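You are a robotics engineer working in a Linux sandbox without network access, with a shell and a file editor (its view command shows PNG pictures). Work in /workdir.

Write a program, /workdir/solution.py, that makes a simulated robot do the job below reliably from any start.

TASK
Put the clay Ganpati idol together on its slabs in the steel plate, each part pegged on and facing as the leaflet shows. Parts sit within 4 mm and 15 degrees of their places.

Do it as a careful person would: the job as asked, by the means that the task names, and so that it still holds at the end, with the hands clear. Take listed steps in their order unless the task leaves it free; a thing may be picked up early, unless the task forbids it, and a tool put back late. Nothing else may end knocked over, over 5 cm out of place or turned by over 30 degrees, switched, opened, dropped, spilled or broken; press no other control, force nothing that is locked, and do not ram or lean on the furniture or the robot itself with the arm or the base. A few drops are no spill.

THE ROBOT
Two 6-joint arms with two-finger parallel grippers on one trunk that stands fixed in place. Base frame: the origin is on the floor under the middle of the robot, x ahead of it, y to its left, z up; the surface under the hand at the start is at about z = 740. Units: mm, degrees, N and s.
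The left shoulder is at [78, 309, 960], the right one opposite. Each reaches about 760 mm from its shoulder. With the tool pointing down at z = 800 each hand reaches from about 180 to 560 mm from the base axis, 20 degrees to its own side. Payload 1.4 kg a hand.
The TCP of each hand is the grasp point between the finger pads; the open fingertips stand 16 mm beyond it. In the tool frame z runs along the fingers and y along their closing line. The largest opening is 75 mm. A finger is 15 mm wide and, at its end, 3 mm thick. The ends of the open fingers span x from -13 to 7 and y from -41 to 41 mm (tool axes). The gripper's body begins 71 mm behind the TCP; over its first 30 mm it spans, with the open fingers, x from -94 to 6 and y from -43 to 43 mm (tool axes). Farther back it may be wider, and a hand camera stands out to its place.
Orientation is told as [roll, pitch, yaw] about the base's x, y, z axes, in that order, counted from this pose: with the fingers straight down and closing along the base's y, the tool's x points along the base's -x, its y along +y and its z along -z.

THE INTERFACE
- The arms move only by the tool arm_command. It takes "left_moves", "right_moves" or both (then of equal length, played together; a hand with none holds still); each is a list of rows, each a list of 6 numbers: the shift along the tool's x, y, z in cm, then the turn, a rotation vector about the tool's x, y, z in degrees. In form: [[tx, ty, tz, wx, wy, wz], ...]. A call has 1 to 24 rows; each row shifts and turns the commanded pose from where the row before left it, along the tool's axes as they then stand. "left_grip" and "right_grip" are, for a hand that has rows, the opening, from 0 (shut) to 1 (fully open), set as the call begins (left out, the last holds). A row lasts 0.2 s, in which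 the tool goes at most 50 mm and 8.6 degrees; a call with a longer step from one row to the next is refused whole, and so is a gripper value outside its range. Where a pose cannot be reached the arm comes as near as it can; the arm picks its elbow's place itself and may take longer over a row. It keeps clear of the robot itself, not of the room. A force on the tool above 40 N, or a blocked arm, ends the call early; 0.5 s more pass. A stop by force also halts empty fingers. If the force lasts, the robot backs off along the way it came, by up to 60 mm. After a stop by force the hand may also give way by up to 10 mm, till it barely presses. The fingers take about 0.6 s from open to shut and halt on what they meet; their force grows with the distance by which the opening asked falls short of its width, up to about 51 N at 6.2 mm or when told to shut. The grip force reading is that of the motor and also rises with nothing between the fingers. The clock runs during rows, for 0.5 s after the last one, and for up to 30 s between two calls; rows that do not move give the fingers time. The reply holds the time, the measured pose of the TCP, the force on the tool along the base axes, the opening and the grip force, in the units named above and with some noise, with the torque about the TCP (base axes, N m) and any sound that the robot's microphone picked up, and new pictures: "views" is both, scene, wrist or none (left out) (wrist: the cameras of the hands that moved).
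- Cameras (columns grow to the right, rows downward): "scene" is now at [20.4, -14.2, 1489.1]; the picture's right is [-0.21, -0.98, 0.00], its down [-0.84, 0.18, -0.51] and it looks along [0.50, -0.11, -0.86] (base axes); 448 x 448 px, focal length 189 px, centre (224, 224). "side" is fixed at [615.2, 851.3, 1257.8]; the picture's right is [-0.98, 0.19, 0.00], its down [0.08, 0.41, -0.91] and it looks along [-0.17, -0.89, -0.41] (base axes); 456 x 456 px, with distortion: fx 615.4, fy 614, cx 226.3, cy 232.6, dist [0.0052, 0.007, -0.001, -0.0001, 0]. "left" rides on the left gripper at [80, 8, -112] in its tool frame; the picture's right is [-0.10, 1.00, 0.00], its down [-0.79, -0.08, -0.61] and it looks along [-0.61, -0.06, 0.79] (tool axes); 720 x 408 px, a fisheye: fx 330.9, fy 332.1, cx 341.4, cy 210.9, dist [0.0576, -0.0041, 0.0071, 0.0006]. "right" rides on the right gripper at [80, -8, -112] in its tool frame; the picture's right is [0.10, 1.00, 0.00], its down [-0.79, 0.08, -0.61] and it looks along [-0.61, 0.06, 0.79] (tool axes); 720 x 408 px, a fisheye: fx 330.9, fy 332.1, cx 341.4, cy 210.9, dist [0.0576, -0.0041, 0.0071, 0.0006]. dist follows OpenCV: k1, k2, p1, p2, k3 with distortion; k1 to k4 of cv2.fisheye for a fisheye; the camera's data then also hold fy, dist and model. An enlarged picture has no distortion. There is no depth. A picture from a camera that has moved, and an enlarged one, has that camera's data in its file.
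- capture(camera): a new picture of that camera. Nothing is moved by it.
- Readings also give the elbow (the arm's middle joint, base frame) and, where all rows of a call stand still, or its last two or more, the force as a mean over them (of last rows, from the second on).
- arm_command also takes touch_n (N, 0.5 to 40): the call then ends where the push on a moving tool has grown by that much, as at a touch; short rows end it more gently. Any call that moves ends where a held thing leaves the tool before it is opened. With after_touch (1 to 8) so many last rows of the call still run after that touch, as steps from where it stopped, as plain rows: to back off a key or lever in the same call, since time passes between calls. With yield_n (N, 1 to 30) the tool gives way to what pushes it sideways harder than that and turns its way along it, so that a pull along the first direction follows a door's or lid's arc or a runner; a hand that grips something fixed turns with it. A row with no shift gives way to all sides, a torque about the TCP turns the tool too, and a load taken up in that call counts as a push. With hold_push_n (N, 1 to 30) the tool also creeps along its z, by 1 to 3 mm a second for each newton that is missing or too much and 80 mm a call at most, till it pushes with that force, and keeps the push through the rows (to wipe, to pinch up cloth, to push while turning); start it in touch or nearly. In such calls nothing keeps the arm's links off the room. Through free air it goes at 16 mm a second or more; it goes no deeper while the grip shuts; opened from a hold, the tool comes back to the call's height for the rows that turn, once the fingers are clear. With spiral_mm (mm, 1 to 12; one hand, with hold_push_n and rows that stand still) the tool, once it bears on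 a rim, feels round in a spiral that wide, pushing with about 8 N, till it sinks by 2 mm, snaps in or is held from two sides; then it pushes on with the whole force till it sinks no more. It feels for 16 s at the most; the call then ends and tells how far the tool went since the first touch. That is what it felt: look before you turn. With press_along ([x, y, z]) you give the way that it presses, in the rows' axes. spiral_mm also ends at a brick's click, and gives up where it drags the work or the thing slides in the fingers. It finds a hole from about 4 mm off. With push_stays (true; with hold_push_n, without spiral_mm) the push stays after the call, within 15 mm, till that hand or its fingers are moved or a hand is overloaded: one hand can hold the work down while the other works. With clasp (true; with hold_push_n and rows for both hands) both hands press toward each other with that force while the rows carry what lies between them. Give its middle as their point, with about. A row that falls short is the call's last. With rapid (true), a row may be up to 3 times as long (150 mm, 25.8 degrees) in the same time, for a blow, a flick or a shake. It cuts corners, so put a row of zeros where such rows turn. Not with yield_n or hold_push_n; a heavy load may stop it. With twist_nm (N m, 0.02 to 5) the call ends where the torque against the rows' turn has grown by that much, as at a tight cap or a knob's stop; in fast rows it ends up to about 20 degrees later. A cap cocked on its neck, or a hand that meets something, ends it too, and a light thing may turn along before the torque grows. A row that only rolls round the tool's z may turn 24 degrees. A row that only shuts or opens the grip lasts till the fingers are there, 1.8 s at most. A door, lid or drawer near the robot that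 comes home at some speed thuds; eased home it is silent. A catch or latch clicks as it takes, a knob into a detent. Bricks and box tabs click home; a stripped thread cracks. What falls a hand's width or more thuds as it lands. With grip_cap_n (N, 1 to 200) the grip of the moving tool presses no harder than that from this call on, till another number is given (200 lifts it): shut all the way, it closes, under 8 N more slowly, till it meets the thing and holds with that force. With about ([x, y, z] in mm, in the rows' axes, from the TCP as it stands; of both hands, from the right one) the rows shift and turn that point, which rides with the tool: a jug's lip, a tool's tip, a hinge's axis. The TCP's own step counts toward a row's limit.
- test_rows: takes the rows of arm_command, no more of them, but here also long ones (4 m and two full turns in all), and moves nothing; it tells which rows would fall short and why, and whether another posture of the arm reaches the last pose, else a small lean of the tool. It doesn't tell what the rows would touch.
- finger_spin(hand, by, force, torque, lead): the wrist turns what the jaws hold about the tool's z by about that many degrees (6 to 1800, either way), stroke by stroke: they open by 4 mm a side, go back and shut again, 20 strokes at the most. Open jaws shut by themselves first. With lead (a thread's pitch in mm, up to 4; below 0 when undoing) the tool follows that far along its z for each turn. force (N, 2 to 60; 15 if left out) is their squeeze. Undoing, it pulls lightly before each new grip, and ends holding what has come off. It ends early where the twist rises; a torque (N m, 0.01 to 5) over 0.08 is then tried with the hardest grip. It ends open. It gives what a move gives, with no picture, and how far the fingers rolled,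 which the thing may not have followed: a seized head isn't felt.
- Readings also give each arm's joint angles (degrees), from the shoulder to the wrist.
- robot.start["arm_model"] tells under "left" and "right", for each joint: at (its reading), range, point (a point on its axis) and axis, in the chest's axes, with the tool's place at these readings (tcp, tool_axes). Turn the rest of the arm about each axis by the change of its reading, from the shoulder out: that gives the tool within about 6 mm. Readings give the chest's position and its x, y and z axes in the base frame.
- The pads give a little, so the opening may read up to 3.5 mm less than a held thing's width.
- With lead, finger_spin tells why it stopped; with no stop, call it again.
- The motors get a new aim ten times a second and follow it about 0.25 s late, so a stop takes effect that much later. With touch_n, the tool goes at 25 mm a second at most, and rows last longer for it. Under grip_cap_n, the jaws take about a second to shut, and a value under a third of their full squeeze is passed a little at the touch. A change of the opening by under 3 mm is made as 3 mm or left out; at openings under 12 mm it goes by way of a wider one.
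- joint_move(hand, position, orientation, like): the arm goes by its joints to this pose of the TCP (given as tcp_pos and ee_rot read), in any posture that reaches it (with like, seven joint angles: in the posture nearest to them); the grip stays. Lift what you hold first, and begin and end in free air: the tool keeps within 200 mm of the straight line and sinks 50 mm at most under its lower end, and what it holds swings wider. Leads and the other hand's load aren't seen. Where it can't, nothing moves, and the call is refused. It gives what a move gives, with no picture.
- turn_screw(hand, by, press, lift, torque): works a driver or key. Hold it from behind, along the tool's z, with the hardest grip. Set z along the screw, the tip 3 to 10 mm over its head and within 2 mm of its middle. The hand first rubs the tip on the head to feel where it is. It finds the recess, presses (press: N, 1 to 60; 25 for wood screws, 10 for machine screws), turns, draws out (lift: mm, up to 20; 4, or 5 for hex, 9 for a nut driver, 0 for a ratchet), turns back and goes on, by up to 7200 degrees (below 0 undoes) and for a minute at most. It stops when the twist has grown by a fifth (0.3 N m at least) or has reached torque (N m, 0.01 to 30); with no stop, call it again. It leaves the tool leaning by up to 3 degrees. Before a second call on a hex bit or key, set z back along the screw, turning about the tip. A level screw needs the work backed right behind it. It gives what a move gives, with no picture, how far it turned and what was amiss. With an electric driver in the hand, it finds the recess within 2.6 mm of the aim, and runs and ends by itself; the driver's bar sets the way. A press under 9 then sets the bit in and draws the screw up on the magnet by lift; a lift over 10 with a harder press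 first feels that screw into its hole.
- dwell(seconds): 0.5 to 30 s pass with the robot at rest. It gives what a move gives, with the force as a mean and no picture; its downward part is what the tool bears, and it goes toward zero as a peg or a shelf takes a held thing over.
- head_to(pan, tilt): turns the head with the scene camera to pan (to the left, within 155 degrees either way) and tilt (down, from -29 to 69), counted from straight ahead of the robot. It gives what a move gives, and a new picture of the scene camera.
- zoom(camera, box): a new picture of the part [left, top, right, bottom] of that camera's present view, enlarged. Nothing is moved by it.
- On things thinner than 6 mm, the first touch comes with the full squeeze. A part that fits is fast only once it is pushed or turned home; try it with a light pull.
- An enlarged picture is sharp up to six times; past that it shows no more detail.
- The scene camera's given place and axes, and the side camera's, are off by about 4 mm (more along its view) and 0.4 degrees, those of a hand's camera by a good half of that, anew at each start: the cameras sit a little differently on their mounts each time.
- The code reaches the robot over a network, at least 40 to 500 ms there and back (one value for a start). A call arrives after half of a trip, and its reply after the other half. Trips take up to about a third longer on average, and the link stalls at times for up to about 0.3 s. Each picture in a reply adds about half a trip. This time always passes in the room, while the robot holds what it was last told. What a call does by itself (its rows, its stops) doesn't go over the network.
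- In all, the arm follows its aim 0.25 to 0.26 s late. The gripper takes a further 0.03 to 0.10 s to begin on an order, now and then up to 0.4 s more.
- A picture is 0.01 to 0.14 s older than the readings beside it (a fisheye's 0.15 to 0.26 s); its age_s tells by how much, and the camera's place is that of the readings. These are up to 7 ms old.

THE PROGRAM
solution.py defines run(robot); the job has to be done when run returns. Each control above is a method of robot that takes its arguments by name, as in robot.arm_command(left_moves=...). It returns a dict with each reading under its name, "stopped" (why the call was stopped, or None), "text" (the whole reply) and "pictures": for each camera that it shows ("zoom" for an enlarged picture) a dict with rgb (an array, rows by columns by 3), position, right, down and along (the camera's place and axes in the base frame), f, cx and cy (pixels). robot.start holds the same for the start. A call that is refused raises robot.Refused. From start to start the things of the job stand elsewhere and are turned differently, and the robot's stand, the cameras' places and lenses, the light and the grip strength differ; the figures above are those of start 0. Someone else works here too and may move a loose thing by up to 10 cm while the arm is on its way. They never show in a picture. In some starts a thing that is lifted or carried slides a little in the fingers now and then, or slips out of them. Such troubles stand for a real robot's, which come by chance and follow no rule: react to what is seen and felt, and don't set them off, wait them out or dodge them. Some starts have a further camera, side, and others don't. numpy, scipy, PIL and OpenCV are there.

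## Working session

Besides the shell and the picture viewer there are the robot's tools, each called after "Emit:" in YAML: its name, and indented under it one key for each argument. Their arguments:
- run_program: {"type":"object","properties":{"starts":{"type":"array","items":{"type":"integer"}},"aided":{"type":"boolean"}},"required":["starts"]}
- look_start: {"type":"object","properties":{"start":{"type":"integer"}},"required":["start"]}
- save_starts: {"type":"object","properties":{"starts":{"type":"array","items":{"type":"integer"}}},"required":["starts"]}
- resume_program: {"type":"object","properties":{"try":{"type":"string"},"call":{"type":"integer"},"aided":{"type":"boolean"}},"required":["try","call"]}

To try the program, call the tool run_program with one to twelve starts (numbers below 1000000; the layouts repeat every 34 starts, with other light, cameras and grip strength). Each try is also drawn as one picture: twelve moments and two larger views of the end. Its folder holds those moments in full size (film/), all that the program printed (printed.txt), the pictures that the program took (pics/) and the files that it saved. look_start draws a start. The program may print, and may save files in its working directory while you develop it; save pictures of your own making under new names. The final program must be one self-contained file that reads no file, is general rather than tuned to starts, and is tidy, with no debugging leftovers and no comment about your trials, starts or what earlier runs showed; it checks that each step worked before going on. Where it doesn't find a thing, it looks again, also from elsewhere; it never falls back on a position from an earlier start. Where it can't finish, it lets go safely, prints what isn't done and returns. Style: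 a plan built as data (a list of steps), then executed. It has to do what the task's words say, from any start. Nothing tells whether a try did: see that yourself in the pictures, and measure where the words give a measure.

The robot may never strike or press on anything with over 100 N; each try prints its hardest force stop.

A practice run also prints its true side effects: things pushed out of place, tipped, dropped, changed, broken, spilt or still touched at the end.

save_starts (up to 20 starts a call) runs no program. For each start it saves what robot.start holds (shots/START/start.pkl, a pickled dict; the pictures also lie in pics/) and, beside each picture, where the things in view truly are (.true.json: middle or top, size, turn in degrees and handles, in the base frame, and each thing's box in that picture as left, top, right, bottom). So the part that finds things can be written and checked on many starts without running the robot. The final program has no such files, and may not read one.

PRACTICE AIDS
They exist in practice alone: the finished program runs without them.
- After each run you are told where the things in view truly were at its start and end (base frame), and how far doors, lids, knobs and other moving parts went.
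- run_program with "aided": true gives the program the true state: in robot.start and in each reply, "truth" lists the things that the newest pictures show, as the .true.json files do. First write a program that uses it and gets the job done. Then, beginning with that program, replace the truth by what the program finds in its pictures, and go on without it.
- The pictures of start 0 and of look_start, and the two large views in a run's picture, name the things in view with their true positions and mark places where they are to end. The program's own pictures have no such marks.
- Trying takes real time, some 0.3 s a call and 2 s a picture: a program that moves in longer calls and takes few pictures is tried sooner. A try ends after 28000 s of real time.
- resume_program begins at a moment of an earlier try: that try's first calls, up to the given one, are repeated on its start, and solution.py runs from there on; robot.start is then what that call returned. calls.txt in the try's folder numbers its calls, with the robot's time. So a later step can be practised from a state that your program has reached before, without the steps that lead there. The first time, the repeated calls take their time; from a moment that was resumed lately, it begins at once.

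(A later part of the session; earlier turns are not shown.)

View /workdir/tmp/a.png

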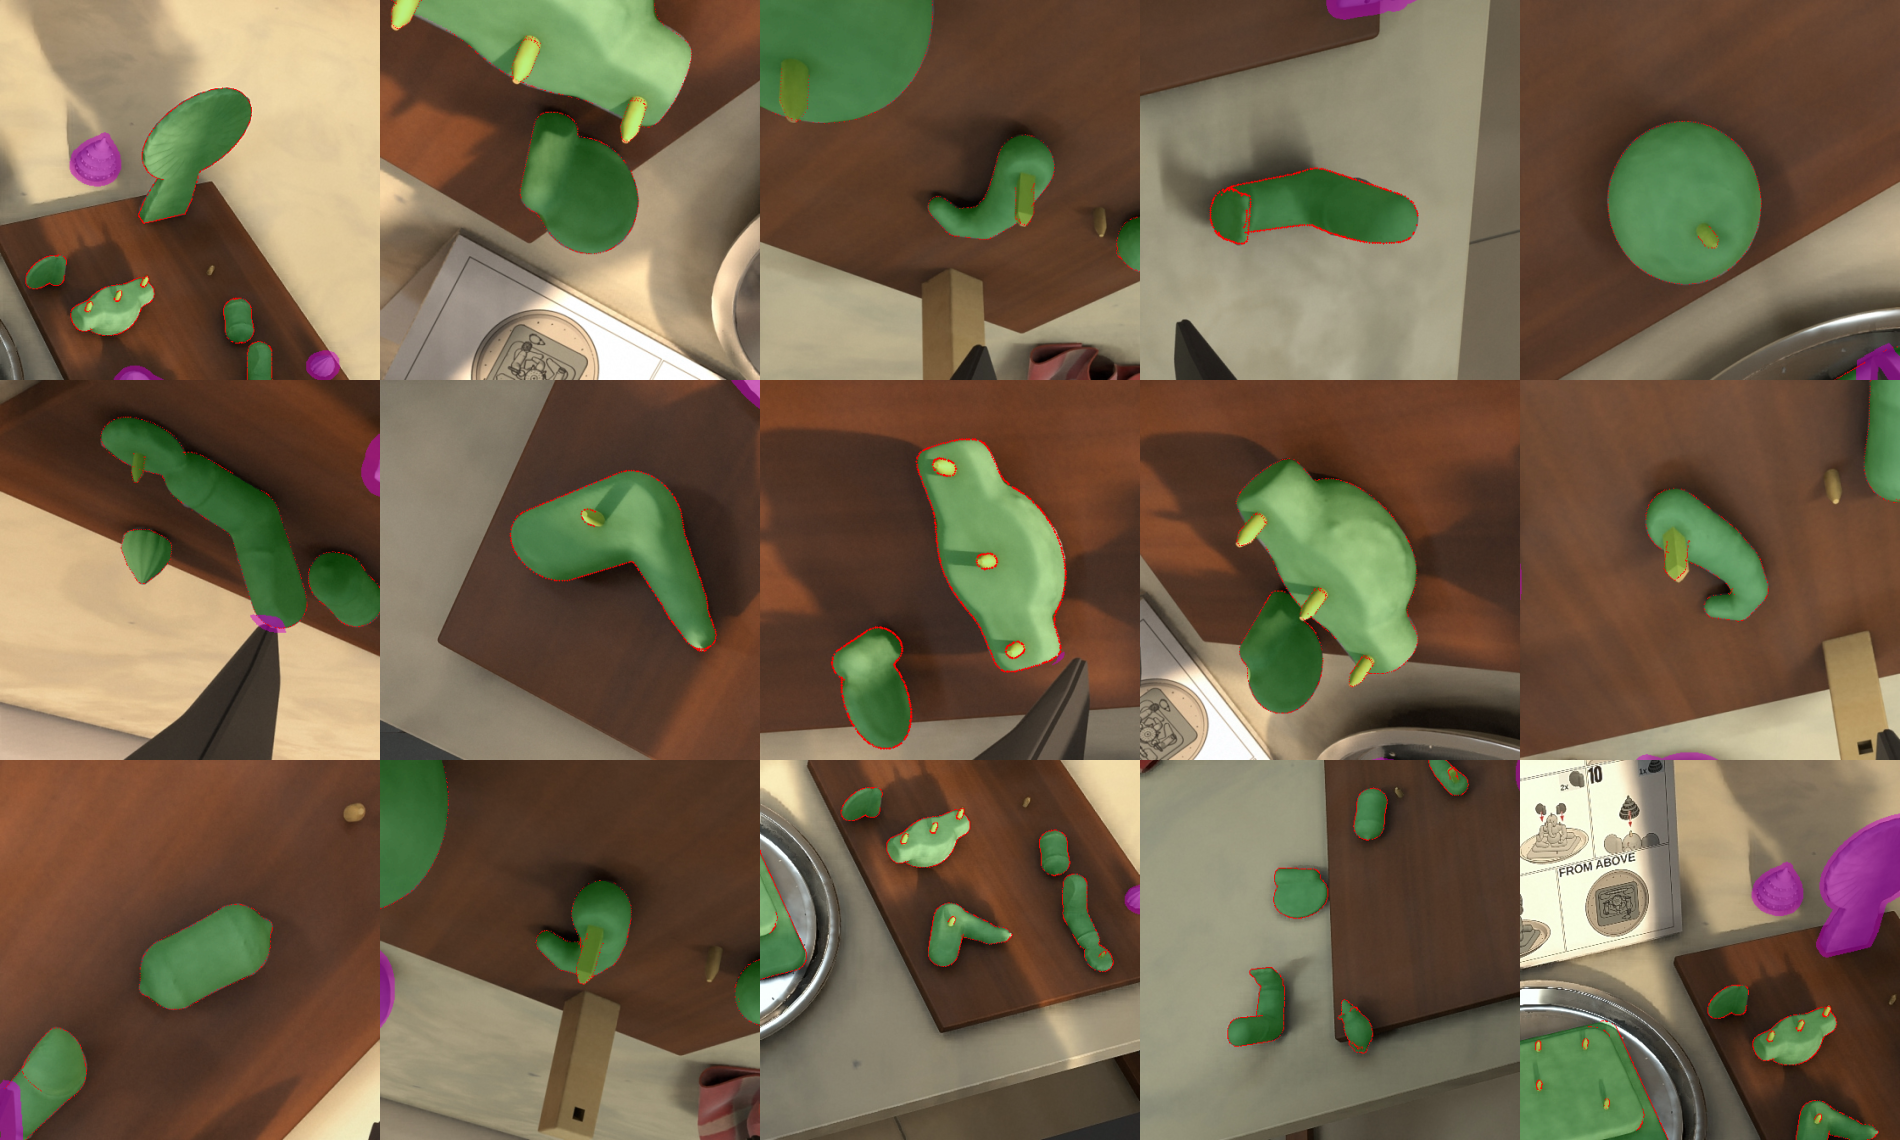

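```bash
cd /workdir/dev; (OMP_NUM_THREADS=1 python label.py 1 3 4 5 6 > ../tmp/o1 2>&1 &) ; (OMP_NUM_THREADS=1 python label.py 7 10 14 15 17 19 > ../tmp/o2 2>&1 &); cd ..; cat src/20_kinematics.py src/50_pegs.py src/60_arm.py
```

```text
# ======================================================================== kinematics

SHOULDER = {'left': np.array([60.0, 300.0, 960.0]), 'right': np.array([60.0, -300.0, 960.0])}
JOINTS = ((2, (0, 0, 0)), (1, (20, 0, 0)), (1, (0, 0, 264)), (1, (245, 0, 60)), (2, (74, 0, 0)), (0, (0, 0, 0)))
LIMITS = np.array([[-148, 148], [-88, 118], [2, 175], [-88, 88], [-88, 88], [-118, 118.0]])
FLANGE = pose([[0, 0, 1], [0, 1, 0], [-1, 0, 0]], (166.3, 0, -44))
DOWN = np.diag([-1.0, 1.0, -1.0])
LINK_MASSES = ((1, (0, 0, 132), 1.5), (2, (130, 0, 50), 1.0), (3, (50, 0, 20), 0.45), (4, (10, 0, 0), 0.4),
               (5, (70, 0, 0), 0.7))
HOME_JOINTS = np.array([0, 11, 109, 60, 0, 0.0])


def link_frames(hand, q):
    """Frames of the six links and of the tool for joint angles (..., 6)."""
    q = np.radians(np.asarray(q, float) - [0, 0, 90, 0, 0, 0])
    T, frames = pose(p=SHOULDER[hand]), []
    for k, (axis, offset) in enumerate(JOINTS):
        J = pose(p=np.broadcast_to(offset, q.shape[:-1] + (3,)))
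        i, j = (axis + 1) % 3, (axis + 2) % 3
        J[..., i, i] = J[..., j, j] = np.cos(q[..., k])
        J[..., j, i] = np.sin(q[..., k])
        J[..., i, j] = -J[..., j, i]
        T = T @ J
        frames.append(T)
    return frames + [T @ FLANGE]


def fk(hand, q):
    return link_frames(hand, q)[-1]


def ik(hand, T):
    """Joint angles for tool poses (..., 4, 4), and how many degrees they keep from the nearest limit."""
    R, p = T[..., :3, :3], T[..., :3, 3]
    w = p - 166.3 * R[..., 2] - 44 * R[..., 0] - SHOULDER[hand]
    q1 = np.arctan2(w[..., 1], w[..., 0])
    M = R @ FLANGE[:3, :3].T
    c, s = np.cos(q1)[..., None], np.sin(q1)[..., None]
    n0, n1, n2 = c * M[..., 0, :] + s * M[..., 1, :], c * M[..., 1, :] - s * M[..., 0, :], M[..., 2, :]
    q5 = np.arcsin(np.clip(n1[..., 0], -1, 1))
    q6 = np.arctan2(-n1[..., 2], n1[..., 1])
    pitch = np.arctan2(-n2[..., 0], n0[..., 0])
    r = np.hypot(w[..., 0], w[..., 1]) - 20 - 74 * np.cos(pitch)
    h = w[..., 2] + 74 * np.sin(pitch)
    upper, fore = 264.0, np.hypot(245, 60)
    cos_bend = (r * r + h * h - upper ** 2 - fore ** 2) / (2 * upper * fore)
    bend = np.arccos(np.clip(cos_bend, -1, 1))
    q2 = np.arctan2(r, h) - np.arctan2(fore * np.sin(bend), upper + fore * np.cos(bend))
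    q3 = bend + np.arctan2(60, 245)
    q4 = (pitch - q2 - q3 + 1.5 * np.pi) % (2 * np.pi) - np.pi
    q = np.degrees(np.stack([q1, q2, q3, q4, q5, q6], -1))
    margin = np.minimum(q - LIMITS[:, 0], LIMITS[:, 1] - q).min(-1)
    stretch = np.where(cos_bend < 1, np.degrees(bend) - 12, -12 - 100 * (cos_bend - 1))
    return q, np.minimum(margin, stretch)


def sag(hand, q):
    """How far the links hang off their motors' angles under their own weight, in degrees."""
    frames = link_frames(hand, q)
    torque = np.zeros(np.shape(q))
    for link, centre, mass in LINK_MASSES:
        for j in range(link + 1):
            lever = apply(frames[link], centre) - frames[j][..., :3, 3]
            axis = frames[j][..., :3, JOINTS[j][0]]
            torque[..., j] += 0.00981 * mass * (lever[..., 0] * axis[..., 1] - lever[..., 1] * axis[..., 0])
    return (torque * [0, 0.059, 0.025, 0.40, 0.50, 0] + np.tanh(torque / 0.05) * [0, 0, 0, 0.10, 0.11, 0]
            + (q - HOME_JOINTS) * [0, 0.0037, 0.0052, 0.0039, 0.0022, 0] + [0, -0.56, 0.08, 0.23, 0, 0])


def backlash(lag):
    """How far the links trail their motors, from how far the motors trail their command."""
    return np.clip(lag, -0.4, 0.4) * [-0.38, -0.07, 0, 0, 0, 0] + np.tanh(lag / 0.05) * [0, 0, 0, 0, 0.03, -0.07]


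def read_pose(reply, hand):
    R = Rotation.from_euler('xyz', reply[hand + '_ee_rot'], degrees=True).as_matrix() @ DOWN
    return pose(R, reply[hand + '_tcp_pos'])


class ArmModel:
    """Where an arm truly is. Its errors: six joint zeros, a shift of the shoulder, the seat of the camera."""
    SPREAD = np.array([0.5, 0.35, 0.4, 2.4, 2.0, 2.5, 1.3, 1.3, 1.3, 0.12, 0.12, 0.12, 1.3, 1.3, 3.4])

    def __init__(self, hand, nominal_mount):
        self.hand, self.nominal_mount = hand, nominal_mount
        self.set(np.zeros(15))

    def set(self, errors):
        self.errors, self.zeros = errors, errors[:6]
        home = fk(self.hand, [HOME_JOINTS, HOME_JOINTS + self.zeros])[:, :3, 3]
        self.shift = errors[6:9] + home[0] - home[1] + [0, 1.1 * SIDE[self.hand], 1.5]
        self.mount = self.nominal_mount @ nudge(errors[9:])

    def links(self, q):
        return [shifted(T, self.shift) for T in link_frames(self.hand, q)]

    def tool(self, q):
        """The tool's pose at true joint angles."""
        return shifted(fk(self.hand, q), self.shift)

    def motors(self, q):
        """What the motors read at true joint angles."""
        return q - self.zeros - sag(self.hand, q - self.zeros)

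    def solve(self, T):
        """True joint angles for true tool poses, and the margin that the motors then keep from their limits."""
        q, margin = ik(self.hand, shifted(T, -self.shift))
        motors = q - self.zeros
        limit = np.minimum(motors - LIMITS[:, 0], LIMITS[:, 1] - motors).min(-1)
        return q, np.minimum(np.minimum(limit, motors[..., 2] - 26), margin + 2)

# ======================================================================== pegs and self-calibration

BASE_PEGS = np.array([[56.3, 43, 32], [-56.3, 43, 32], [13.05, 53, 32], [-13.05, 53, 32], [0, 9.7, 32],
                      [52.2, -26.35, 32], [-52.2, -26.35, 32], [40.3, -72.6, 18.3]])


def peg_spots(view, scale):
    """Middles of the tan spots of a peg's size that stand out from plain clay."""
    area = 45 * scale ** 2
    rgb = cv2.GaussianBlur(view.rgb.astype(np.float32), (0, 0), 0.8) + 10
    warm = np.log(rgb[..., 0] / rgb[..., 2])
    coarse = np.clip(warm * 100 + 100, 0, 255).astype(np.uint8)
    warm -= (cv2.medianBlur(coarse, min(int(np.sqrt(area) * 3.5) | 1, 255)).astype(np.float32) - 99.5) / 100
    labels, _ = ndimage.label(warm > 0.25)
    spots = []
    for label, box in enumerate(ndimage.find_objects(labels), 1):
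        if not 0.2 * area < (labels[box] == label).sum() < 2.5 * area:
            continue
        box = tuple(slice(max(0, s.start - 5), s.stop + 5) for s in box)
        spot, values = labels[box] == label, warm[box]
        away = ndimage.distance_transform_cdt(~spot, 'taxicab')
        ring = values[(away > 3) & (away <= 5)]
        peak = np.percentile(values[spot], 70)
        if not ring.size or peak < 0.35 or np.percentile(abs(ring), 85) > 0.12:
            continue
        ground = np.median(ring)
        v, u = ndimage.center_of_mass(np.clip((values - ground) / (peak - ground) * 2.5 - 0.5, 0, 1) * (away <= 2))
        spots.append([u + box[1].start + 0.5, v + box[0].start + 0.5])
    return np.reshape(spots, (-1, 2))


def match_base_pegs(view, base, reach):
    """Which of the base's pegs show where, if they lie within reach (mm) of their expected places."""
    scale = view.scale(base[:3, 3])
    spots, expected = peg_spots(view, scale), view.project(apply(base, BASE_PEGS))
    design = np.c_[expected, np.ones(len(expected))]
    best, best_score = None, 4
    for anchor, spot in itertools.product(expected[[4, 5, 6, 0, 1]], spots):
        if norm(spot - anchor) > reach * scale:
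            continue
        guess = expected + spot - anchor
        for tolerance in (9, 6, 4):
            gaps = norm(guess[:, None] - spots)
            nearest, found = gaps.argmin(1), gaps.min(1) < tolerance * scale
            if found.sum() < 5:
                break
            guess = design @ np.linalg.lstsq(design[found], spots[nearest[found]], rcond=None)[0]
        else:
            score = found.sum() - gaps.min(1)[found].mean() / scale / 4
            if score > best_score and len(set(nearest[found])) == found.sum():
                best, best_score = (np.flatnonzero(found), spots[nearest[found]]), score
    return best


@dataclass
class Sighting:
    """Base pegs in one picture. posture is the arm's joint angles before its zeros are added."""
    camera: str
    view: View
    posture: np.ndarray
    pegs: np.ndarray
    pixels: np.ndarray


def calibrate(sightings, models, base, scene_error):
    """Fits the arms' errors, the scene camera's and the base's place to all sightings; also gives their misses."""
    def unpack(x):
        for k, hand in enumerate(HANDS):
            models[hand].set(x[9 + 15 * k:24 + 15 * k])
        return shifted(base @ pose(rot(Z, x[2])), (x[0], x[1], 0)), nudge(x[3:9])

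    def misses(x):
        placed, scene = unpack(x)
        pegs = apply(placed, BASE_PEGS)
        cameras = {hand: iter(models[hand].tool(postures[hand] + models[hand].zeros) @ models[hand].mount)
                   for hand in HANDS}
        return [(s.view.at(s.view.T @ scene if s.camera == 'scene' else next(cameras[s.camera])).project(pegs[s.pegs])
                 - s.pixels) / s.view.scale(base[:3, 3]) for s in sightings]

    def residuals(x):
        r = np.concatenate(misses(x)).ravel() / 0.6
        return np.r_[r / (1 + (r / 2) ** 2) ** 0.25, x / spread]

    postures = {hand: np.reshape([s.posture for s in sightings if s.camera == hand], (-1, 6)) for hand in HANDS}
    spread = np.r_[30, 30, 10, 0.3, 0.3, 0.3, 3, 3, 7, ArmModel.SPREAD, ArmModel.SPREAD]
    first = np.r_[0, 0, 0, rotvec(scene_error[:3, :3]), scene_error[:3, 3], *(models[hand].errors for hand in HANDS)]
    x = least_squares(residuals, first, x_scale=spread, ftol=1e-4, max_nfev=20).x
    return (*unpack(x), np.array([np.median(norm(m)) for m in misses(x)]))

# ======================================================================== driving one arm

STILL = [0.0] * 6


def rows_through(poses, mm):
    """arm_command rows that lead through the poses; those that a single row can span are left out."""
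    def cost(A, B):
        return max(norm(B[:3, 3] - A[:3, 3]) / mm, norm(rotvec(A[:3, :3].T @ B[:3, :3])) / min(8.0, mm / 4))

    stations = [poses[0]]
    for here, beyond in zip(poses[1:], [*poses[2:], None]):
        if beyond is None or cost(stations[-1], beyond) > 1:
            count = max(1, int(np.ceil(cost(stations[-1], here))))
            stations += list(between(stations[-1], here, np.arange(1, count + 1) / count))
    steps = inv(np.array(stations[:-1])) @ np.array(stations[1:])
    return np.c_[steps[:, :3, 3] / 10, rotvec(steps[:, :3, :3])].tolist(), stations[1:]


class Arm:
    """One arm, moved in true joint angles and true poses. aim is the pose that its motors were last told."""

    def __init__(self, robot, hand):
        self.robot, self.hand = robot, hand
        self.lens = View.of(robot.start['pictures'][hand])
        self.aim = read_pose(robot.start, hand)
        self.model = ArmModel(hand, inv(self.aim) @ self.lens.T)
        self.note(robot.start)

    def note(self, reply):
        self.motors = ik(self.hand, read_pose(reply, self.hand))[0]
        self.gap = reply[self.hand + '_finger_gap']
        self.force = np.array(reply.get(self.hand + '_mean force', reply[self.hand + '_ft_force']))

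    @property
    def lag(self):
        return ik(self.hand, self.aim)[0] - self.motors

    @property
    def posture(self):
        return self.motors + sag(self.hand, self.motors) + backlash(self.lag)

    @property
    def q(self):
        return self.posture + self.model.zeros

    @property
    def tool(self):
        return self.model.tool(self.q)

    def call(self, rows, grip=None, **options):
        if grip is not None:
            options[self.hand + '_grip'] = float(np.clip(grip / 75, 0, 1))
        reply = self.robot.arm_command(**{self.hand + '_moves': rows}, **options)
        self.note(reply)
        return reply

    def send(self, aims, still=0, mm=45, **options):
        """Leads the motors' aim through the poses. Gives why the arm was stopped, if it was."""
        rows, stations = rows_through([self.aim, *aims], mm)
        rows += [STILL] * still
        for first in range(0, len(rows), 24):
            self.aim = stations[min(first + 23, len(stations) - 1)]
            stopped = self.call(rows[first:first + 24], **options)['stopped']
            if stopped:
                self.aim = fk(self.hand, self.motors)
                return stopped
        return None

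    def follow(self, path, **options):
        """Goes through true joint angles (n, 6)."""
        return self.send(fk(self.hand, self.model.motors(np.asarray(path))), **options)

    def steer(self, T, gain=1.0, **options):
        """A short step toward a true pose that goes on from where the joints have come to rest."""
        miss = self.model.solve(T)[0] - self.q
        return self.send([fk(self.hand, self.motors + self.lag + gain * miss)], **options)

    def wait(self, rows=3, **options):
        return self.call([STILL] * rows, **options)

    def look(self, centre, radius):
        """An enlarged picture of a ball round a point; None if the camera doesn't see it."""
        view = enlarge(self.robot, self.hand, self.lens.at(self.tool @ self.model.mount), centre, radius)
        if view is None:
            return None
        self.motors = ik(self.hand, view.T @ inv(self.model.nominal_mount))[0]
        return view.at(self.tool @ self.model.mount)


def enlarge(robot, camera, lens, centre, radius):
    height, width = lens.rgb.shape[:2]
    uv = lens.project(centre)
    if not lens.shows(uv):
        return None
    half = int(np.clip(radius * lens.scale(centre), width / 12, height / 2))
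    left, top = (int(np.clip(middle - half, 0, size - 2 * half)) for middle, size in zip(uv, (width, height)))
    return View.of(robot.zoom(camera=camera, box=[left, top, left + 2 * half, top + 2 * half])['pictures']['zoom'])
```

```bash
cd /workdir; cat dev/xp.py dev/rec.py dev/extract.py dev/lying.py build.py; cat solution.py
```

```text
import sys; sys.path.insert(0,'/workdir/dev')
from lib import *
from rec import Rec
np.set_printoptions(precision=1,suppress=True,linewidth=200)
HAND=np.array([[0,y,z,14] for y in(-42,42) for z in(2,-22)]+[[x,y,-55,28] for x in(-15,-60) for y in(-45,45)]+[[x,y,-88,24] for x in(-15,-75) for y in(-35,35)]+[[-44,0,-120,36],[-44,0,-165,38],[-95,0,-195,45],[-44,0,-215,42],[80,0,-112,26],[30,0,-118,16]],float)
def balls(a,q):
    F=a.model.links(q); P=[apply(F[-1],HAND[:,:3]),apply(F[2],np.linspace([20,0,50],[245,0,60],5)),apply(F[1],np.linspace([0,0,0],[0,0,264],4))]
    return np.concatenate(P,-2),np.r_[HAND[:,3],[45]*5,[50]*4]
class X_:
    def __init__(s,robot,seed=0):
        s.r=Rec(robot); s.arm={h:Arm(s.r,h) for h in HANDS}; s.truth=robot.start['truth']; b=s.truth[0]; s.base=pose(rot(Z,b['yaw']),[*b['centre'][:2],740]); s.rng=np.random.default_rng(seed)
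        s.halo=np.array(s.truth[8]['centre'])+[236,-13,0]; s.post=np.array(s.truth[1]['centre'])+[110,140,0]; s.floor=815; s.tall=[]
    def ok(s,h,q,low=None):
        P,r=balls(s.arm[h],q); o=s.arm[OTHER[h]]; Q,rr=balls(o,o.q); n=len(HAND)+5
        good=(norm(P[...,:,None,:]-Q)-r[:,None]-rr).min((-1,-2))>18
        P=P[...,:n,:]; r=r[:n]; need=np.full(P.shape[:-1],float(low or s.floor))
        if not low:
            need[norm(P[...,:2]-s.halo[:2])<45+r]=915; need[norm(P[...,:2]-s.post[:2])<80+r]=850
        for c,rad,z in s.tall: need=np.where(norm(P[...,:2]-c[:2])<rad+r,np.maximum(need,z),need)
        rel=P-s.base[:3,3]
        good&=~((rel[...,0]+r>140+0.4*np.clip(rel[...,2]-20,0,300))&(abs(rel[...,1])<260+r)&(rel[...,2]<330+r)).any(-1)
        good&=(P[...,2]-r>need).all(-1)&(P[...,1]-r>-730).all(-1)&((P[...,0]-r>110)|(abs(P[...,1])-r>380))[...,:len(HAND)].all(-1)
        return good
    def route(s,h,q,tries=300):
        q0=s.arm[h].q
        def line(a,b): return np.linspace(a,b,int(abs(a-b).max()/3)+2)[1:]
        if s.ok(h,line(q0,q)).all(): return line(q0,q)
        for k in range(tries):
            m=np.clip((q0+q)/2+s.rng.normal(0,10+k/6,6),LIMITS[:,0]+8,LIMITS[:,1]-8); p=np.r_[line(q0,m),line(m,q)]
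            if m[2]>35 and s.ok(h,p).all(): return p
    def go(s,h,T,tries=300,**k):
        q,m=s.arm[h].model.solve(T); p=s.route(h,q,tries) if m>2 else None
        if p is None: return False
        st=s.arm[h].follow(p,**k)
        if st: s.r.say('STOP',st)
        return True
    def line(s,h,T,**k):
        a=s.arm[h]; return a.follow(a.model.solve(between(a.tool,T,np.linspace(0,1,8)[1:]))[0],**k)
    def park(s,h):
        a=s.arm[h]; q=np.array([SIDE[h]*100,-10,105,75,0,0.]); p=s.route(h,q)
        a.follow(p if p is not None else np.linspace(a.q,q,30))
    def cams(s,h,target,n,dist,el,axis=None,cone=90):
        a=s.arm[h]; r=s.rng; d=bearing(r.uniform(0,360,n),r.uniform(*el,n))
        if axis is not None: d=d[angle(d,axis)<cone]; n=len(d)
        R=frame(-d,r.normal(size=(n,3)))@rot(X,-r.uniform(12,20,n)); T=pose(R,target+d*r.uniform(*dist,n)[:,None])@inv(a.model.mount)
        q,m=a.model.solve(T); k=m>5; T=T[k]; q=q[k]; return T[s.ok(h,q)] if len(T) else T
    def calibrate(s,n=9):
        S=[]; s.r.tag='cal'
        for h in HANDS: s.park(h)
        for h in HANDS:
            a=s.arm[h]; k=0
            for T in s.cams(h,s.base[:3,3]+[0,0,25],4000,(190,400 if h=='left' else 320),(22,88)):
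                if not s.go(h,T,tries=20,still=3): continue
                v=a.look(s.base[:3,3]+[0,0,25],125); m=match_base_pegs(v,s.base,50)
                if m: S.append(Sighting(h,v,a.posture,*m)); k+=1
                if k>=n: break
            s.park(h)
        M={h:s.arm[h].model for h in HANDS}; B,_,miss=calibrate(S,M,s.base,np.eye(4)); s.W=B@inv(s.base); s.base=B
        s.r.say('cal',miss); s.r.mark(errors={h:M[h].errors for h in HANDS},W=s.W,base=B)
    def part(s,i):
        t=s.truth[i]; return s.W@pose(rot(Z,t['yaw']),t['centre'])
    def settle(s,h,T,n=4,tol=.5,gain=.85):
        a=s.arm[h]; out=[]
        for _ in range(n):
            e=a.tool[:3,3]-T[:3,3]; out.append(e)
            if norm(e)<tol: break
            a.steer(T,gain=gain,still=2)
        else: out.append(a.tool[:3,3]-T[:3,3])
        s.r.say('settle',*out)
    def grasps(s,h,P,point,close,width,tilts=(0,15,25,35)):
        a=s.arm[h]; out=[]
        for t in tilts:
          for sg in(1,-1):
            for tt in {t,-t}:
              y=P[:3,:3]@unit(close)*sg; z=rot(y,tt)@-Z; T=pose(np.stack([np.cross(y,z),y,z],1),apply(P,point)); 
              low=apply(T,[[7,0,16],[-8,0,16]])[:,2].min(); floor=P[2,3]-s.height/2
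              T=shifted(T,-z*max(0,floor+3.5-low)/-z[2]); m=min(a.model.solve(T)[1],a.model.solve(shifted(T,(0,0,75)))[1])
              if m>4: out.append((t-m/10,T))
        return [T for _,T in sorted(out,key=lambda o:o[0])]
    def pick(s,h,i,cap=20):
        point,close,width=GR[i]; s.height=s.truth[i]['size'][2]; P=s.part(i); a=s.arm[h]
        for T in s.grasps(h,P,point,close,width):
            if not s.go(h,shifted(T,(0,0,max(75,845-T[2,3]))),grip=min(75,width+20)): continue
            s.line(h,shifted(T,(0,0,6)),still=2,mm=20); s.settle(h,T,2,1.)
            r=a.wait(8,grip=0,grip_cap_n=cap); s.r.say('grip',i,a.gap,r[h+'_finger_force'],a.force,r['stopped']); G=inv(a.tool)@P; s.at=a.tool
            st=s.line(h,shifted(T,(0,0,20)),still=2,mm=5); s.r.say('lift',st,a.gap,a.force)
            s.line(h,shifted(T,(0,0,max(75,860-T[2,3]))),mm=20,still=2); s.r.say('up',a.gap,a.force); return G
GR={1:((0,0,-4),X,56),2:((0,0,-4),Y,44),3:((-12,10,-3),(.92,-.38,0),25),7:((12,10,-3),(.92,.38,0),25),4:((3,17,4),X,20),8:((-3,26,4),X,20),5:((0,0,2),Y,23),9:((0,0,2),Y,23),6:((5,0,5),Y,10),10:((5,0,5),Y,10),11:((0,3,-3),X,45),13:((0,0,-8),X,43),14:((0,0,0),X,19),15:((3,0,0),Y,18)}
import pickle,cv2,numpy as np
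class Rec:
    """Wraps the robot and logs every call."""
    def __init__(s,robot):
        s.r=robot; s.start=robot.start; s.Refused=robot.Refused; s.n=0; s.tag=None; s.last=robot.start; s.keep('start',{},robot.start)
    def keep(s,name,args,r):
        e={k:v for k,v in r.items() if k!='pictures'}
        e['pictures']={k:{**p,'rgb':cv2.imencode('.png',p['rgb'])[1]} for k,p in r.get('pictures',{}).items()}
        e.update(_name=name,_args=args,_tag=s.tag,_n=s.n); s.put(e)
    def put(s,e):
        with open('log.pkl','ab') as f: pickle.dump(e,f)
    def mark(s,**k): s.put(dict(_name='mark',_tag=s.tag,_n=s.n,pictures={},**k))
    def say(s,*a):
        with open('say.txt','a') as f: print(s.n,'t%.0f'%s.last.get('t',0),*a,file=f)
    def __getattr__(s,name):
        def f(**a):
            r=getattr(s.r,name)(**a); s.n+=1
            if 't' in r and 'left_tcp_pos' in r: s.last=r
            s.keep(name,a,r); return r
        return f
import sys,pickle,time; sys.path.insert(0,'/workdir/dev')
from lib import *
from harness import load
np.set_printoptions(precision=1,suppress=True,linewidth=200)
def vw(e,k=None):
    p=e['pictures'][k or next(iter(e['pictures']))]; return View.of({**p,'rgb':cv2.imdecode(p['rgb'],1)})
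def run(s):
    L=load(f'runs/007_start{s}'); b=L[0]['truth'][0]; B0=pose(rot(Z,b['yaw']),[*b['centre'][:2],740])
    models={h:ArmModel(h,inv(read_pose(L[0],h))@vw(L[0],h).T) for h in HANDS}
    def posture(e,v,h):
        q=ik(h,v.T@inv(models[h].nominal_mount))[0]; return q+sag(h,q)+backlash(ik(h,e['_cmd'][h])[0]-q)
    S=[]
    for e in L:
        if e['_tag'] in (('zoom','left'),('zoom','right'),'base'):
            v=vw(e); m=match_base_pegs(v,B0,50)
            if m is None: continue
            h='scene' if e['_tag']=='base' else e['_tag'][1]
            S.append(Sighting(h,v,posture(e,v,h) if h!='scene' else None,*m))
    t0=time.time(); B,sc,miss=calibrate(S,models,B0,np.eye(4)); W=B0@inv(B)
    print(s,len(S),'%.1fs'%(time.time()-t0),np.median(miss).round(2),miss.max().round(1),B[:3,3]-B0[:3,3],rotvec(W[:3,:3])[2].round(2),models['left'].errors,models['right'].errors[:9],flush=True)
    out=[]
    for e in L:
        t=e['_tag']
        if t in('tile','base') or (t and t[0] in('part','zoom')):
            v=vw(e); h='scene' if t in('tile','base') else t[1]; p=e['pictures']['zoom']
            tool=None if h=='scene' else W@models[h].tool(posture(e,v,h)+models[h].zeros)
            out.append(dict(start=s,h=h,idx=t[2] if t[0]=='part' else None,png=p['rgb'],T=W@v.T@sc if h=='scene' else tool@models[h].mount,f=p['f'],c=(p['cx'],p['cy']),truth=e['truth'],tool=tool))
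    pickle.dump(dict(views=out,truth=L[0]['truth'],B=B0),open(f'tmp/views_{s}.pkl','wb'))
if __name__=='__main__':
    for s in sys.argv[1:]: run(int(s))
from shapefit import *
def tensor(v,s):
    gx=cv2.Sobel(v.F,cv2.CV_32F,1,0)/8; gy=cv2.Sobel(v.F,cv2.CV_32F,0,1)/8; a,b,c=(gx*gx).sum(2),(gx*gy).sum(2),(gy*gy).sum(2); m=a+c+.06**2
    return cv2.GaussianBlur(np.dstack([(a-c)/m,2*b/m]),(0,0),s)
def search(S,t,V,top=14):
    c=t['centre']+OFF; sub=[V[k] for k in np.linspace(0,len(V)-1,min(4,len(V))).astype(int)]; E=[tensor(v,7) for v in sub]; H=[]
    for a in range(0,360,15):
        for b in range(0,360,15):
            R=rot(Z,a)@rot(X,t['tilt'])@rot(Z,b); T=pose(R,c-R@S.centre); sc=0
            for v,e in zip(sub,E):
                P,N,uv,d=rim2d(S,T,v,3.); d=unit(d); i=np.clip(uv.astype(int),0,e.shape[0]-1); f=e[i[:,1],i[:,0]]; sc+=np.mean(f[:,0]*(d[:,0]**2-d[:,1]**2)+f[:,1]*2*d[:,0]*d[:,1])
            H.append((sc,T))
    H.sort(key=lambda h:-h[0]); out=[]
    for _,T in H[:top]:
        I=dict(T=T,T0=T,sd=[15]*3+[3]*3,views=V,sh=np.zeros((len(V),2))); refine(S,I,(3,3,3,2,2,1.2,1.2)); out.append(I)
    return max(out,key=lambda I:np.mean(I['q']))
def solids(kinds=NAME,step=.8):
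    g=dict(vars(lib)); exec(open(SRC).read(),g); return {k:Solid(g[NAME[k]],*box(k),step=1. if k=='halo' else step,margin=4) for k in kinds}
if __name__=='__main__':
    S=solids(); found={}; trunks=[]
    for s in STARTS:
        D=start_data(s)
        for i,k in KIND.items():
            t=D['truth'][i]
            if t['tilt']<=(8 if k=='ear' else 2): continue
            V=[crop(d,t['centre'],S[k].radius+8) for d in D['views'] if d['idx']==i]
            if not V: print(s,k,'no views'); continue
            I=search(S[k],t,V); I.update(s=s,i=i,kind=k,T0=I['T']); found[s,i]=I; print(s,k,t['tilt'],len(V),'q %.2f tilt %.0f'%(np.mean(I['q']),angle(I['T'][:3,2],Z)),end=' | ',flush=True)
            if k=='trunk': trunks.append(I)
    S.update(run(['trunk'],trunks,10)); print([round(np.mean(I['q']),2) for I in trunks])
    pickle.dump({k:I['T'] for k,I in found.items()},open('/workdir/tmp/lying.pkl','wb'))
    ims=[];lab=[]
    for I in trunks: a,b=show(S,[I],1,[(0,0)]); ims+=a; lab+=b
    mont(ims,cols=6,w=300,labels=lab,rgb=True)
import glob,sys
src=''.join(open(f).read().rstrip('\n')+'\n\n\n' for f in sorted(glob.glob('/workdir/src/[0-9]*.py'))).rstrip('\n')+'\n'
open('/workdir/dev/lib.py','w').write(src)
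if 'final' in sys.argv: open('/workdir/solution.py','w').write(src)
import sys; sys.path.insert(0,'/workdir/dev')
from xp import *
import pickle
def run(robot):
    x=X_(robot,3); r=x.r; g=x.rng; out=[]
    for h in HANDS: x.go(h,pose(rot(Z,SIDE[h]*-70)@DOWN,(440,SIDE[h]*230,950)),still=3)
    c={h:ik(h,x.arm[h].aim)[0] for h in HANDS}
    def step(tag,dqs):
        k={}
        for h in HANDS:
            Q=c[h]+np.cumsum(np.r_[np.zeros((1,6)),dqs],0); T=fk(h,Q); s=inv(T[:-1])@T[1:]; k[h+'_moves']=np.c_[s[:,:3,3]/10,rotvec(s[:,:3,:3])].tolist(); c[h]=Q[-1]
        rep=robot.arm_command(**k); out.append((tag,[c[h] for h in HANDS],[ik(h,read_pose(rep,h))[0] for h in HANDS],rep['t']))
    E=np.eye(6)
    for j in range(5):
        for sg in(1,-1):
            for _ in range(28): step(('ramp',j),[E[j]*sg*(.06 if j in(0,) else .09)])
    for _ in range(8): step('still',[E[0]*0]*2)
    for mode in('plain','slow','dither','dither2'):
        for _ in range(22):
            d=g.normal(0,1,6)*[.2,.4,.4,.6,.4,.4]
            if mode=='plain': rows=[d]
            if mode=='slow': rows=[d/10]*10
            if mode=='dither': rows=np.diff([E[0]*0]+[d+np.array([.3,.9,.9,.9,.6,.6])*(-1)**k*(1-k/10) for k in range(11)],axis=0)
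            if mode=='dither2': rows=np.diff([E[0]*0]+[d+np.array([.3,.9,.9,.9,.6,.6])*np.sin(k*np.pi/2+.78)*1.41*(1-k/20) for k in range(21)],axis=0)
            step(mode,list(rows)+[E[0]*0]*2)
    for _ in range(5):
        for sg in(1,-1): step('j2',[E[1]*sg*.25]*6+[E[0]*0]*2)
    pickle.dump(out,open('out.pkl','wb'))
```

```bash
cd /workdir; cat tmp/o1 tmp/o2; lscpu | grep -iE "model name|cache|L2|L3"; cat > tmp/b1.py <<'E'
import numpy as np,time
from scipy.linalg.blas import sgemm
C=12;O=12;N=98*98*4;Wp=98
def T(f,n=30):
    f();t=time.process_time()
    for _ in range(n): f()
    return (time.process_time()-t)/n*1e3
x=np.random.rand(C,N+2*Wp+2).astype('f'); w=np.random.rand(3,O,3*C).astype('f')
def a():
    c=np.concatenate([x[:,k:k+N+2*Wp] for k in range(3)]); y=w.reshape(3*O,3*C)@c
    return y[:O,:N]+y[O:2*O,Wp:Wp+N]+y[2*O:,2*Wp:]
def b():
    c=np.concatenate([x[:,k:k+N+2*Wp] for k in range(3)]); y=w[0]@c[:,:N]; y+=w[1]@c[:,Wp:Wp+N]; y+=w[2]@c[:,2*Wp:]; return y
xl=np.random.rand(N+2*Wp+2,C).astype('f'); wl=np.random.rand(9,C,O).astype('f')
def c():
    y=np.zeros((N,O),'f')
    for k in range(9): o=k//3*Wp+k%3; sgemm(1.,wl[k].T,xl[o:o+N].T,1.,y.T,overwrite_c=1)
    return y
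def d():
    y=np.zeros((N,O),'f')
    for s in range(0,N,4802):
      for k in range(9): o=k//3*Wp+k%3+s; sgemm(1.,wl[k].T,xl[o:o+4802].T,1.,y[s:s+4802].T,overwrite_c=1)
    return y
g=np.random.rand(N,O).astype('f'); gc=g.T.copy()
def e(): return [xl[k//3*Wp+k%3:][:N].T@g for k in range(9)]
cc=np.concatenate([x[:,k:k+N+2*Wp] for k in range(3)])
def f(): return [gc@cc[:,k*Wp:k*Wp+N].T for k in range(3)]
print([round(T(f_),2) for f_ in(a,b,c,d,e,f)],N*C*O*18/1e9)
E
OMP_NUM_THREADS=1 python tmp/b1.py
```

```text
1 chest 0.12 ear 0.62 halo 0.57
3 ear 0.70
7 trunk 0.72 mouse 0.46
10 ear 0.69 crown 0.36 modak 0.71
[3.32, 2.25, 2.19, 2.6, 3.35, 1.84] 0.099574272bash: lscpu: command not found
```

```bash
cd /workdir; cat > dev/train.py <<'E'
"""python train.py iterations lr [init.pkl] -> tmp/net.pkl ; trains on tmp/lab_*.pkl"""
import os; os.environ['OMP_NUM_THREADS']='1'; os.environ['OPENBLAS_NUM_THREADS']='1'
import numpy as np,cv2,pickle,glob,sys,time,multiprocessing as mp
cv2.setNumThreads(1)
F=np.float32; S=96
LAY=[(4,12),(12,12),(12,16),(16,16),(16,24),(24,24),(24,24),(24,24),(24,24),(24,16),(16,12),(12,12),(12,5)]
def features(rgb):
    L=np.log(rgb.astype(F)+12); r,g,b=np.moveaxis(L,-1,0); lum=(r+g+b)/3
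    return np.stack([1.5*(lum-4.6),3*(r-b)-1,4*(r+b-2*g),8*(lum-cv2.GaussianBlur(lum,(0,0),3))])
OFFS=np.stack(np.meshgrid(np.arange(-4,5),np.arange(-4,5)),-1).reshape(-1,2); OFFS=OFFS[(OFFS**2).sum(1)<=17]
GRID=np.stack(np.meshgrid(np.arange(S),np.arange(S)),-1).astype(F)-S/2
def cut(L,im,m,g):
    P=L['pts']; H,W=m.shape; u=g.random()
    if len(P) and u<.72:
        w=L.get('w'); c=P[g.integers(len(P)) if w is None else g.choice(len(P),p=w/w.sum()),:2]+g.normal(0,18,2)
    else: c=g.uniform(0,1,2)*[W,H]
    c=np.clip(c,30,[W-30,H-30]); k=np.exp(g.uniform(*np.log([.85,1.35] if L['h']=='scene' else [.55,1.12]))); a=g.uniform(0,6.3)
    R=np.array([[np.cos(a),-np.sin(a)],[np.sin(a),np.cos(a)]])*[g.choice([-1,1]),1]; A=R*k; t=S/2-A@c
    M=np.c_[A,t-.5+A@[.5,.5]]; M2=np.c_[2*A,2*t-.5+2*A@[.5,.5]]
    x=cv2.resize(cv2.warpAffine(im,M2,(2*S,2*S),flags=cv2.INTER_LINEAR,borderMode=cv2.BORDER_REFLECT),(S,S),interpolation=cv2.INTER_AREA).astype(F)
    y=cv2.warpAffine(m,M,(S,S),flags=cv2.INTER_NEAREST,borderValue=6); p=P[:,:2]@A.T+t; n=P[:,2:]@R.T; ok=(abs(p-S/2)<S/2+3).all(1); return x,y,p[ok],n[ok]
def patch(L,im,m,g):
    x,y,p,n=cut(L,im,m,g); E=np.zeros((4,S*S),F)
    if len(p):
        q=p.astype(int)[:,None]+OFFS; d=q+.5-p[:,None]; dn=(d*n[:,None]).sum(2); dt2=(d*d).sum(2)-dn*dn; v=(np.exp(-dn*dn/2/1.2**2-np.maximum(dt2-.8,0)/1.5)).astype(F); ok=((q>=0)&(q<S)).all(2)
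        for ax in(0,1): np.maximum.at(E.reshape(-1),(((ax+2*(n[:,ax]<0))*S*S)[:,None]+q[...,1]*S+q[...,0])[ok],(v*abs(n[:,ax,None]).astype(F))[ok])
    x=x/255
    if g.random()<.25:
        a=g.uniform(0,6.3); s=GRID@F([np.cos(a),np.sin(a)])+F(g.normal(0,25)); s=s if g.random()<.5 else F(g.uniform(5,40))-abs(s); s=1/(1+np.exp(np.clip(-s/F(g.uniform(.8,6)),-20,20)))
        gain=np.exp(g.uniform(.25,.7))*F([1.07,1,.9]); x=x*(1+s[...,None]*(gain-1).astype(F))/F(g.uniform(1,1.4))
    lum=x.mean(2,keepdims=True); x=np.maximum(lum+(x-lum)*F(np.exp(g.normal(0,.12))),0)
    x=(x/.4)**F(np.exp(g.normal(0,.1)))*.4*np.exp(g.normal(0,.17)+g.normal(0,.02,3)+g.normal(0,.035)*np.array([1,0,-1])).astype(F)
    if g.random()<.35: x=cv2.GaussianBlur(x,(0,0),g.uniform(.4,1.1))
    x=x*255
    if g.random()<.5: x=x+cv2.GaussianBlur(g.standard_normal((S,S,3),F),(0,0),g.uniform(.3,1))*F(g.uniform(0,4))
    return features(np.clip(x,0,255).round()),np.concatenate([(y==1)[None],E.reshape(4,S,S)]).astype(F),y
def load():
    out=[]
    for f in sorted(glob.glob('/workdir/tmp/lab_*.pkl')): out+=pickle.load(open(f,'rb'))
    return out
def batches(seed,B=8):
    D=load(); g=np.random.default_rng(seed); w=np.array([L.get('weight',2.5 if L['h']=='scene' else 1.) for L in D]); pool=[]
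    while True:
        while len(pool)<300:
            L=D[g.choice(len(D),p=w/w.sum())]; im=cv2.imdecode(L['jpg'],1); m=cv2.imdecode(L['mask'],0)
            pool+=[p for p in (patch(L,im,m,g) for _ in range(4)) if (p[2]==6).mean()<.6]
        b=[pool.pop(g.integers(len(pool))) for _ in range(B)]; yield np.stack([p[0] for p in b],1),np.stack([p[1] for p in b],1),np.stack([p[2] for p in b])
def taps(x):
    C,B,H,W=x.shape; Wp=W+1; N=B*(H+1)*Wp; t=np.zeros((3,C,N+2*Wp),F); t[1,:,Wp:Wp+N].reshape(C,B,H+1,Wp)[:,:,:H,:W]=x
    t[0,:,1:]=t[1,:,:-1]; t[2,:,:-1]=t[1,:,1:]; return t.reshape(3*C,-1),N,Wp
def gemm(w,t,N,Wp,shape):
    y=w[0]@t[:,:N]; y+=w[1]@t[:,Wp:Wp+N]; y+=w[2]@t[:,2*Wp:]; _,B,H,W=shape; return y.reshape(-1,B,H+1,Wp)[:,:,:H,:W]
def pool(x): a=x[:,:,::2]+x[:,:,1::2]; return a[...,::2]+a[...,1::2]
def up(x): return x.repeat(2,3).repeat(2,2)
def net(P,x,grad=None):
    K={}
    def conv(i,x):
        w,b=P[2*i],P[2*i+1]; t,N,Wp=taps(x); y=gemm(w.reshape(3,len(b),-1),t,N,Wp,x.shape)+b[:,None,None,None]
        if i<12: y=np.maximum(y,F(.1)*y)
        K[i]=t,y; return y
    a=conv(1,conv(0,x)); b=conv(3,conv(2,pool(a)*F(.25))); c=conv(5,conv(4,pool(b)*F(.25))); d=conv(6,pool(c)*F(.25)); e=conv(7,pool(d)*F(.25))
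    y=conv(12,conv(11,a+up(conv(10,b+up(conv(9,c+up(conv(8,d+up(e)))))))))
    if grad is None: return y
    G=[None]*26
    def back(i,g):
        t,y=K.pop(i); w=P[2*i]
        if i<12: g=g*((y>0)*F(.9)+F(.1))
        tg,N,Wp=taps(g); O=len(g); gf=tg[O:2*O,Wp:Wp+N]; G[2*i]=np.stack([gf@t[:,k*Wp:k*Wp+N].T for k in range(3)]).reshape(w.shape); G[2*i+1]=gf.sum(1)
        if i: return gemm(np.ascontiguousarray(w[::-1,:,::-1].transpose(0,3,2,1)).reshape(3,w.shape[3],-1),tg,N,Wp,g.shape)
    g,loss=grad(y); ga=back(11,back(12,g)); gb=back(10,pool(ga)); gc=back(9,pool(gb)); gd=back(8,pool(gc))
    gd=gd+up(back(7,pool(gd))*F(.25)); gc=gc+up(back(6,gd)*F(.25)); gb=gb+up(back(4,back(5,gc))*F(.25)); ga=ga+up(back(2,back(3,gb))*F(.25)); back(0,back(1,ga)); return G,loss
def infer(P,rgb):
    h,w=rgb.shape[:2]; x=np.pad(features(rgb),((0,0),(0,-h%16),(0,-w%16)),'edge'); return 1/(1+np.exp(-np.clip(net(P,x[:,None])[:,0,:h,:w],-20,20)))
def feed(q,seed):
    for b in batches(seed): q.put(b)
STEP=F(1/64)
def quant(P): return [np.clip(np.rint(p/STEP),-127,127)*STEP for p in P]
if __name__=='__main__':
    n,lr=int(sys.argv[1]),float(sys.argv[2]); g=np.random.default_rng(0); P=[]
    for i,o in LAY: P+=[(g.normal(size=(3,o,3,i))*np.sqrt(1.3/9/i)).astype(F),np.zeros(o,F)]
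    P[24]*=.3; P[25][:]=[-1,-1.9,-1.9,-1.9,-1.9]
    if len(sys.argv)>3: P=pickle.load(open(sys.argv[3],'rb'))
    if os.environ.get('ONE'): src=batches(int(time.time())); get=lambda:next(src)
    else: q=mp.Queue(4); mp.Process(target=feed,args=(q,int(time.time())),daemon=True).start(); get=q.get
    M=[p*0 for p in P]; V=[p*0 for p in P]; acc=[]; t0=time.time()
    for it in range(1,n+1):
        x,t,m=get(); w=np.concatenate([(m<2)[None]*F(1),np.broadcast_to((m!=6)*F(3),(4,)+m.shape)])/F(m.size)
        def grad(y):
            p=1/(1+np.exp(-np.clip(y,-20,20))); e=(p-t)*w
            return e,([(abs(e[0])).sum(),(e[1:]*(p-t)[1:]).sum()/((w[1:]*t[1:]**2).sum()+1e-3)] if it%5==0 else None)
        G,loss=net(quant(P) if it>.85*n else P,x,grad)
        if loss: acc.append(loss)
        r=lr*min(it/100,1,.01+1.3*(1-it/n)); gn=np.sqrt(sum((a*a).sum() for a in G)); avg=gn if it==1 else .98*avg+.02*min(gn,2*avg); sc=F(min(1,1.5*avg/gn))
        for k,p in enumerate(P):
            a=G[k]*sc; M[k]=.92*M[k]+.08*a
            if p.ndim>1 and 0<k<24:
                u=(.92*M[k]+.08*a).transpose(1,0,2,3).reshape(p.shape[1],-1); U,_,Vt=np.linalg.svd(u,full_matrices=False); u=(U@Vt).reshape(p.shape[1],3,3,-1).transpose(1,0,2,3); p*=F(1-r*.03); p-=F(r)*u
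            else: V[k]=.99*V[k]+.01*a*a; p-=F(r*.2)*M[k]/(np.sqrt(V[k]/(1-.99**it))+1e-9); np.clip(p,-1.98,1.98,out=p)
        if it%max(n//20,1)==0: print(it,'%.0fs'%(time.time()-t0),np.mean(acc,0).round(4),flush=True); acc=[]; pickle.dump(P,open('/workdir/tmp/net.pkl','wb'))
E
cat tmp/o1 tmp/o2; ls -la tmp/lab*; pgrep -f label.py
```

```text
1 chest 0.12 ear 0.62 halo 0.57
3 ear 0.70
4 crown 0.30
5 halo 0.65
7 trunk 0.72 mouse 0.46
10 ear 0.69 crown 0.36 modak 0.71
14
15 trunk 0.73 crown 0.74 modak 0.75
-rw-r--r-- 1 agent agent 17831838 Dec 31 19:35 tmp/lab_007_0.pkl
-rw-r--r-- 1 agent agent 17211402 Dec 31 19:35 tmp/lab_007_1.pkl
-rw-r--r-- 1 agent agent 20695779 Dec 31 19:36 tmp/lab_007_10.pkl
-rw-r--r-- 1 agent agent 16043248 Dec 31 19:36 tmp/lab_007_14.pkl
-rw-r--r-- 1 agent agent 16265067 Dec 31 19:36 tmp/lab_007_15.pkl
-rw-r--r-- 1 agent agent 18889851 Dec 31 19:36 tmp/lab_007_3.pkl
-rw-r--r-- 1 agent agent 19366515 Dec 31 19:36 tmp/lab_007_4.pkl
-rw-r--r-- 1 agent agent 18207589 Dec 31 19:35 tmp/lab_007_7.pkl
4362
4364
```

```bash
cd /workdir; while pgrep -f label.py >/dev/null; do sleep 2; done; cat tmp/o1 tmp/o2 | tail -8; cd dev; time python train.py 400 0.03
```

```text
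5 halo 0.65
6 crown 0.74
7 trunk 0.72 mouse 0.46
10 ear 0.69 crown 0.36 modak 0.71
14
15 trunk 0.73 crown 0.74 modak 0.75
17 crown 0.57
19 crown 0.59
20 2s [0.3522 2.3515]
40 4s [0.3514 1.0318]
60 5s [0.1926 0.938 ]
80 7s [0.1702 0.7951]
100 8s [0.196 0.754]
120 10s [0.2099 0.7116]
140 12s [0.1434 0.6982]
160 13s [0.1564 0.7603]
180 15s [0.1641 0.7008]
200 17s [0.1403 0.6312]
220 18s [0.1701 0.6225]
240 20s [0.1898 0.67  ]
260 22s [0.1186 0.6216]
280 24s [0.1452 0.6686]
300 26s [0.131  0.6344]
320 27s [0.1404 0.6166]
340 29s [0.0972 0.5975]
360 31s [0.0835 0.588 ]
380 32s [0.0804 0.6013]
400 34s [0.1368 0.5841]
real	0m33.765s
user	0m37.248s
sys	0m5.231s
```

```bash
cd /workdir/dev; cat > ../tmp/vb.py <<'E'
import sys; sys.path.insert(0,'/workdir/dev')
from train import *
P=pickle.load(open('/workdir/tmp/net.pkl','rb')); x,t,m=next(batches(5,12)); p=1/(1+np.exp(-net(P,x)))
COL=np.array([[255,0,0],[0,255,0],[0,120,255],[255,255,0]])
def col(e): return np.clip(np.einsum('kbhw,kc->bhwc',e[1:],COL)+e[0][...,None]*60,0,255)
im=np.clip(np.exp(x[0]/1.5+4.6)-12,0,255)[...,None]*[1,1,1]; a=col(t); a[m==6]=[80,0,80]
out=np.concatenate([np.concatenate(list(r),1) for r in(im,im*.6+a*.4,a,col(p))]).astype(np.uint8)
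cv2.imwrite('/workdir/tmp/a.png',cv2.resize(out,None,fx=1.6,fy=1.6)[...,::-1])
E
python ../tmp/vb.py; (python train.py 6000 0.03 > ../tmp/tr.txt 2>&1 &)
```

```text
(no output)
```

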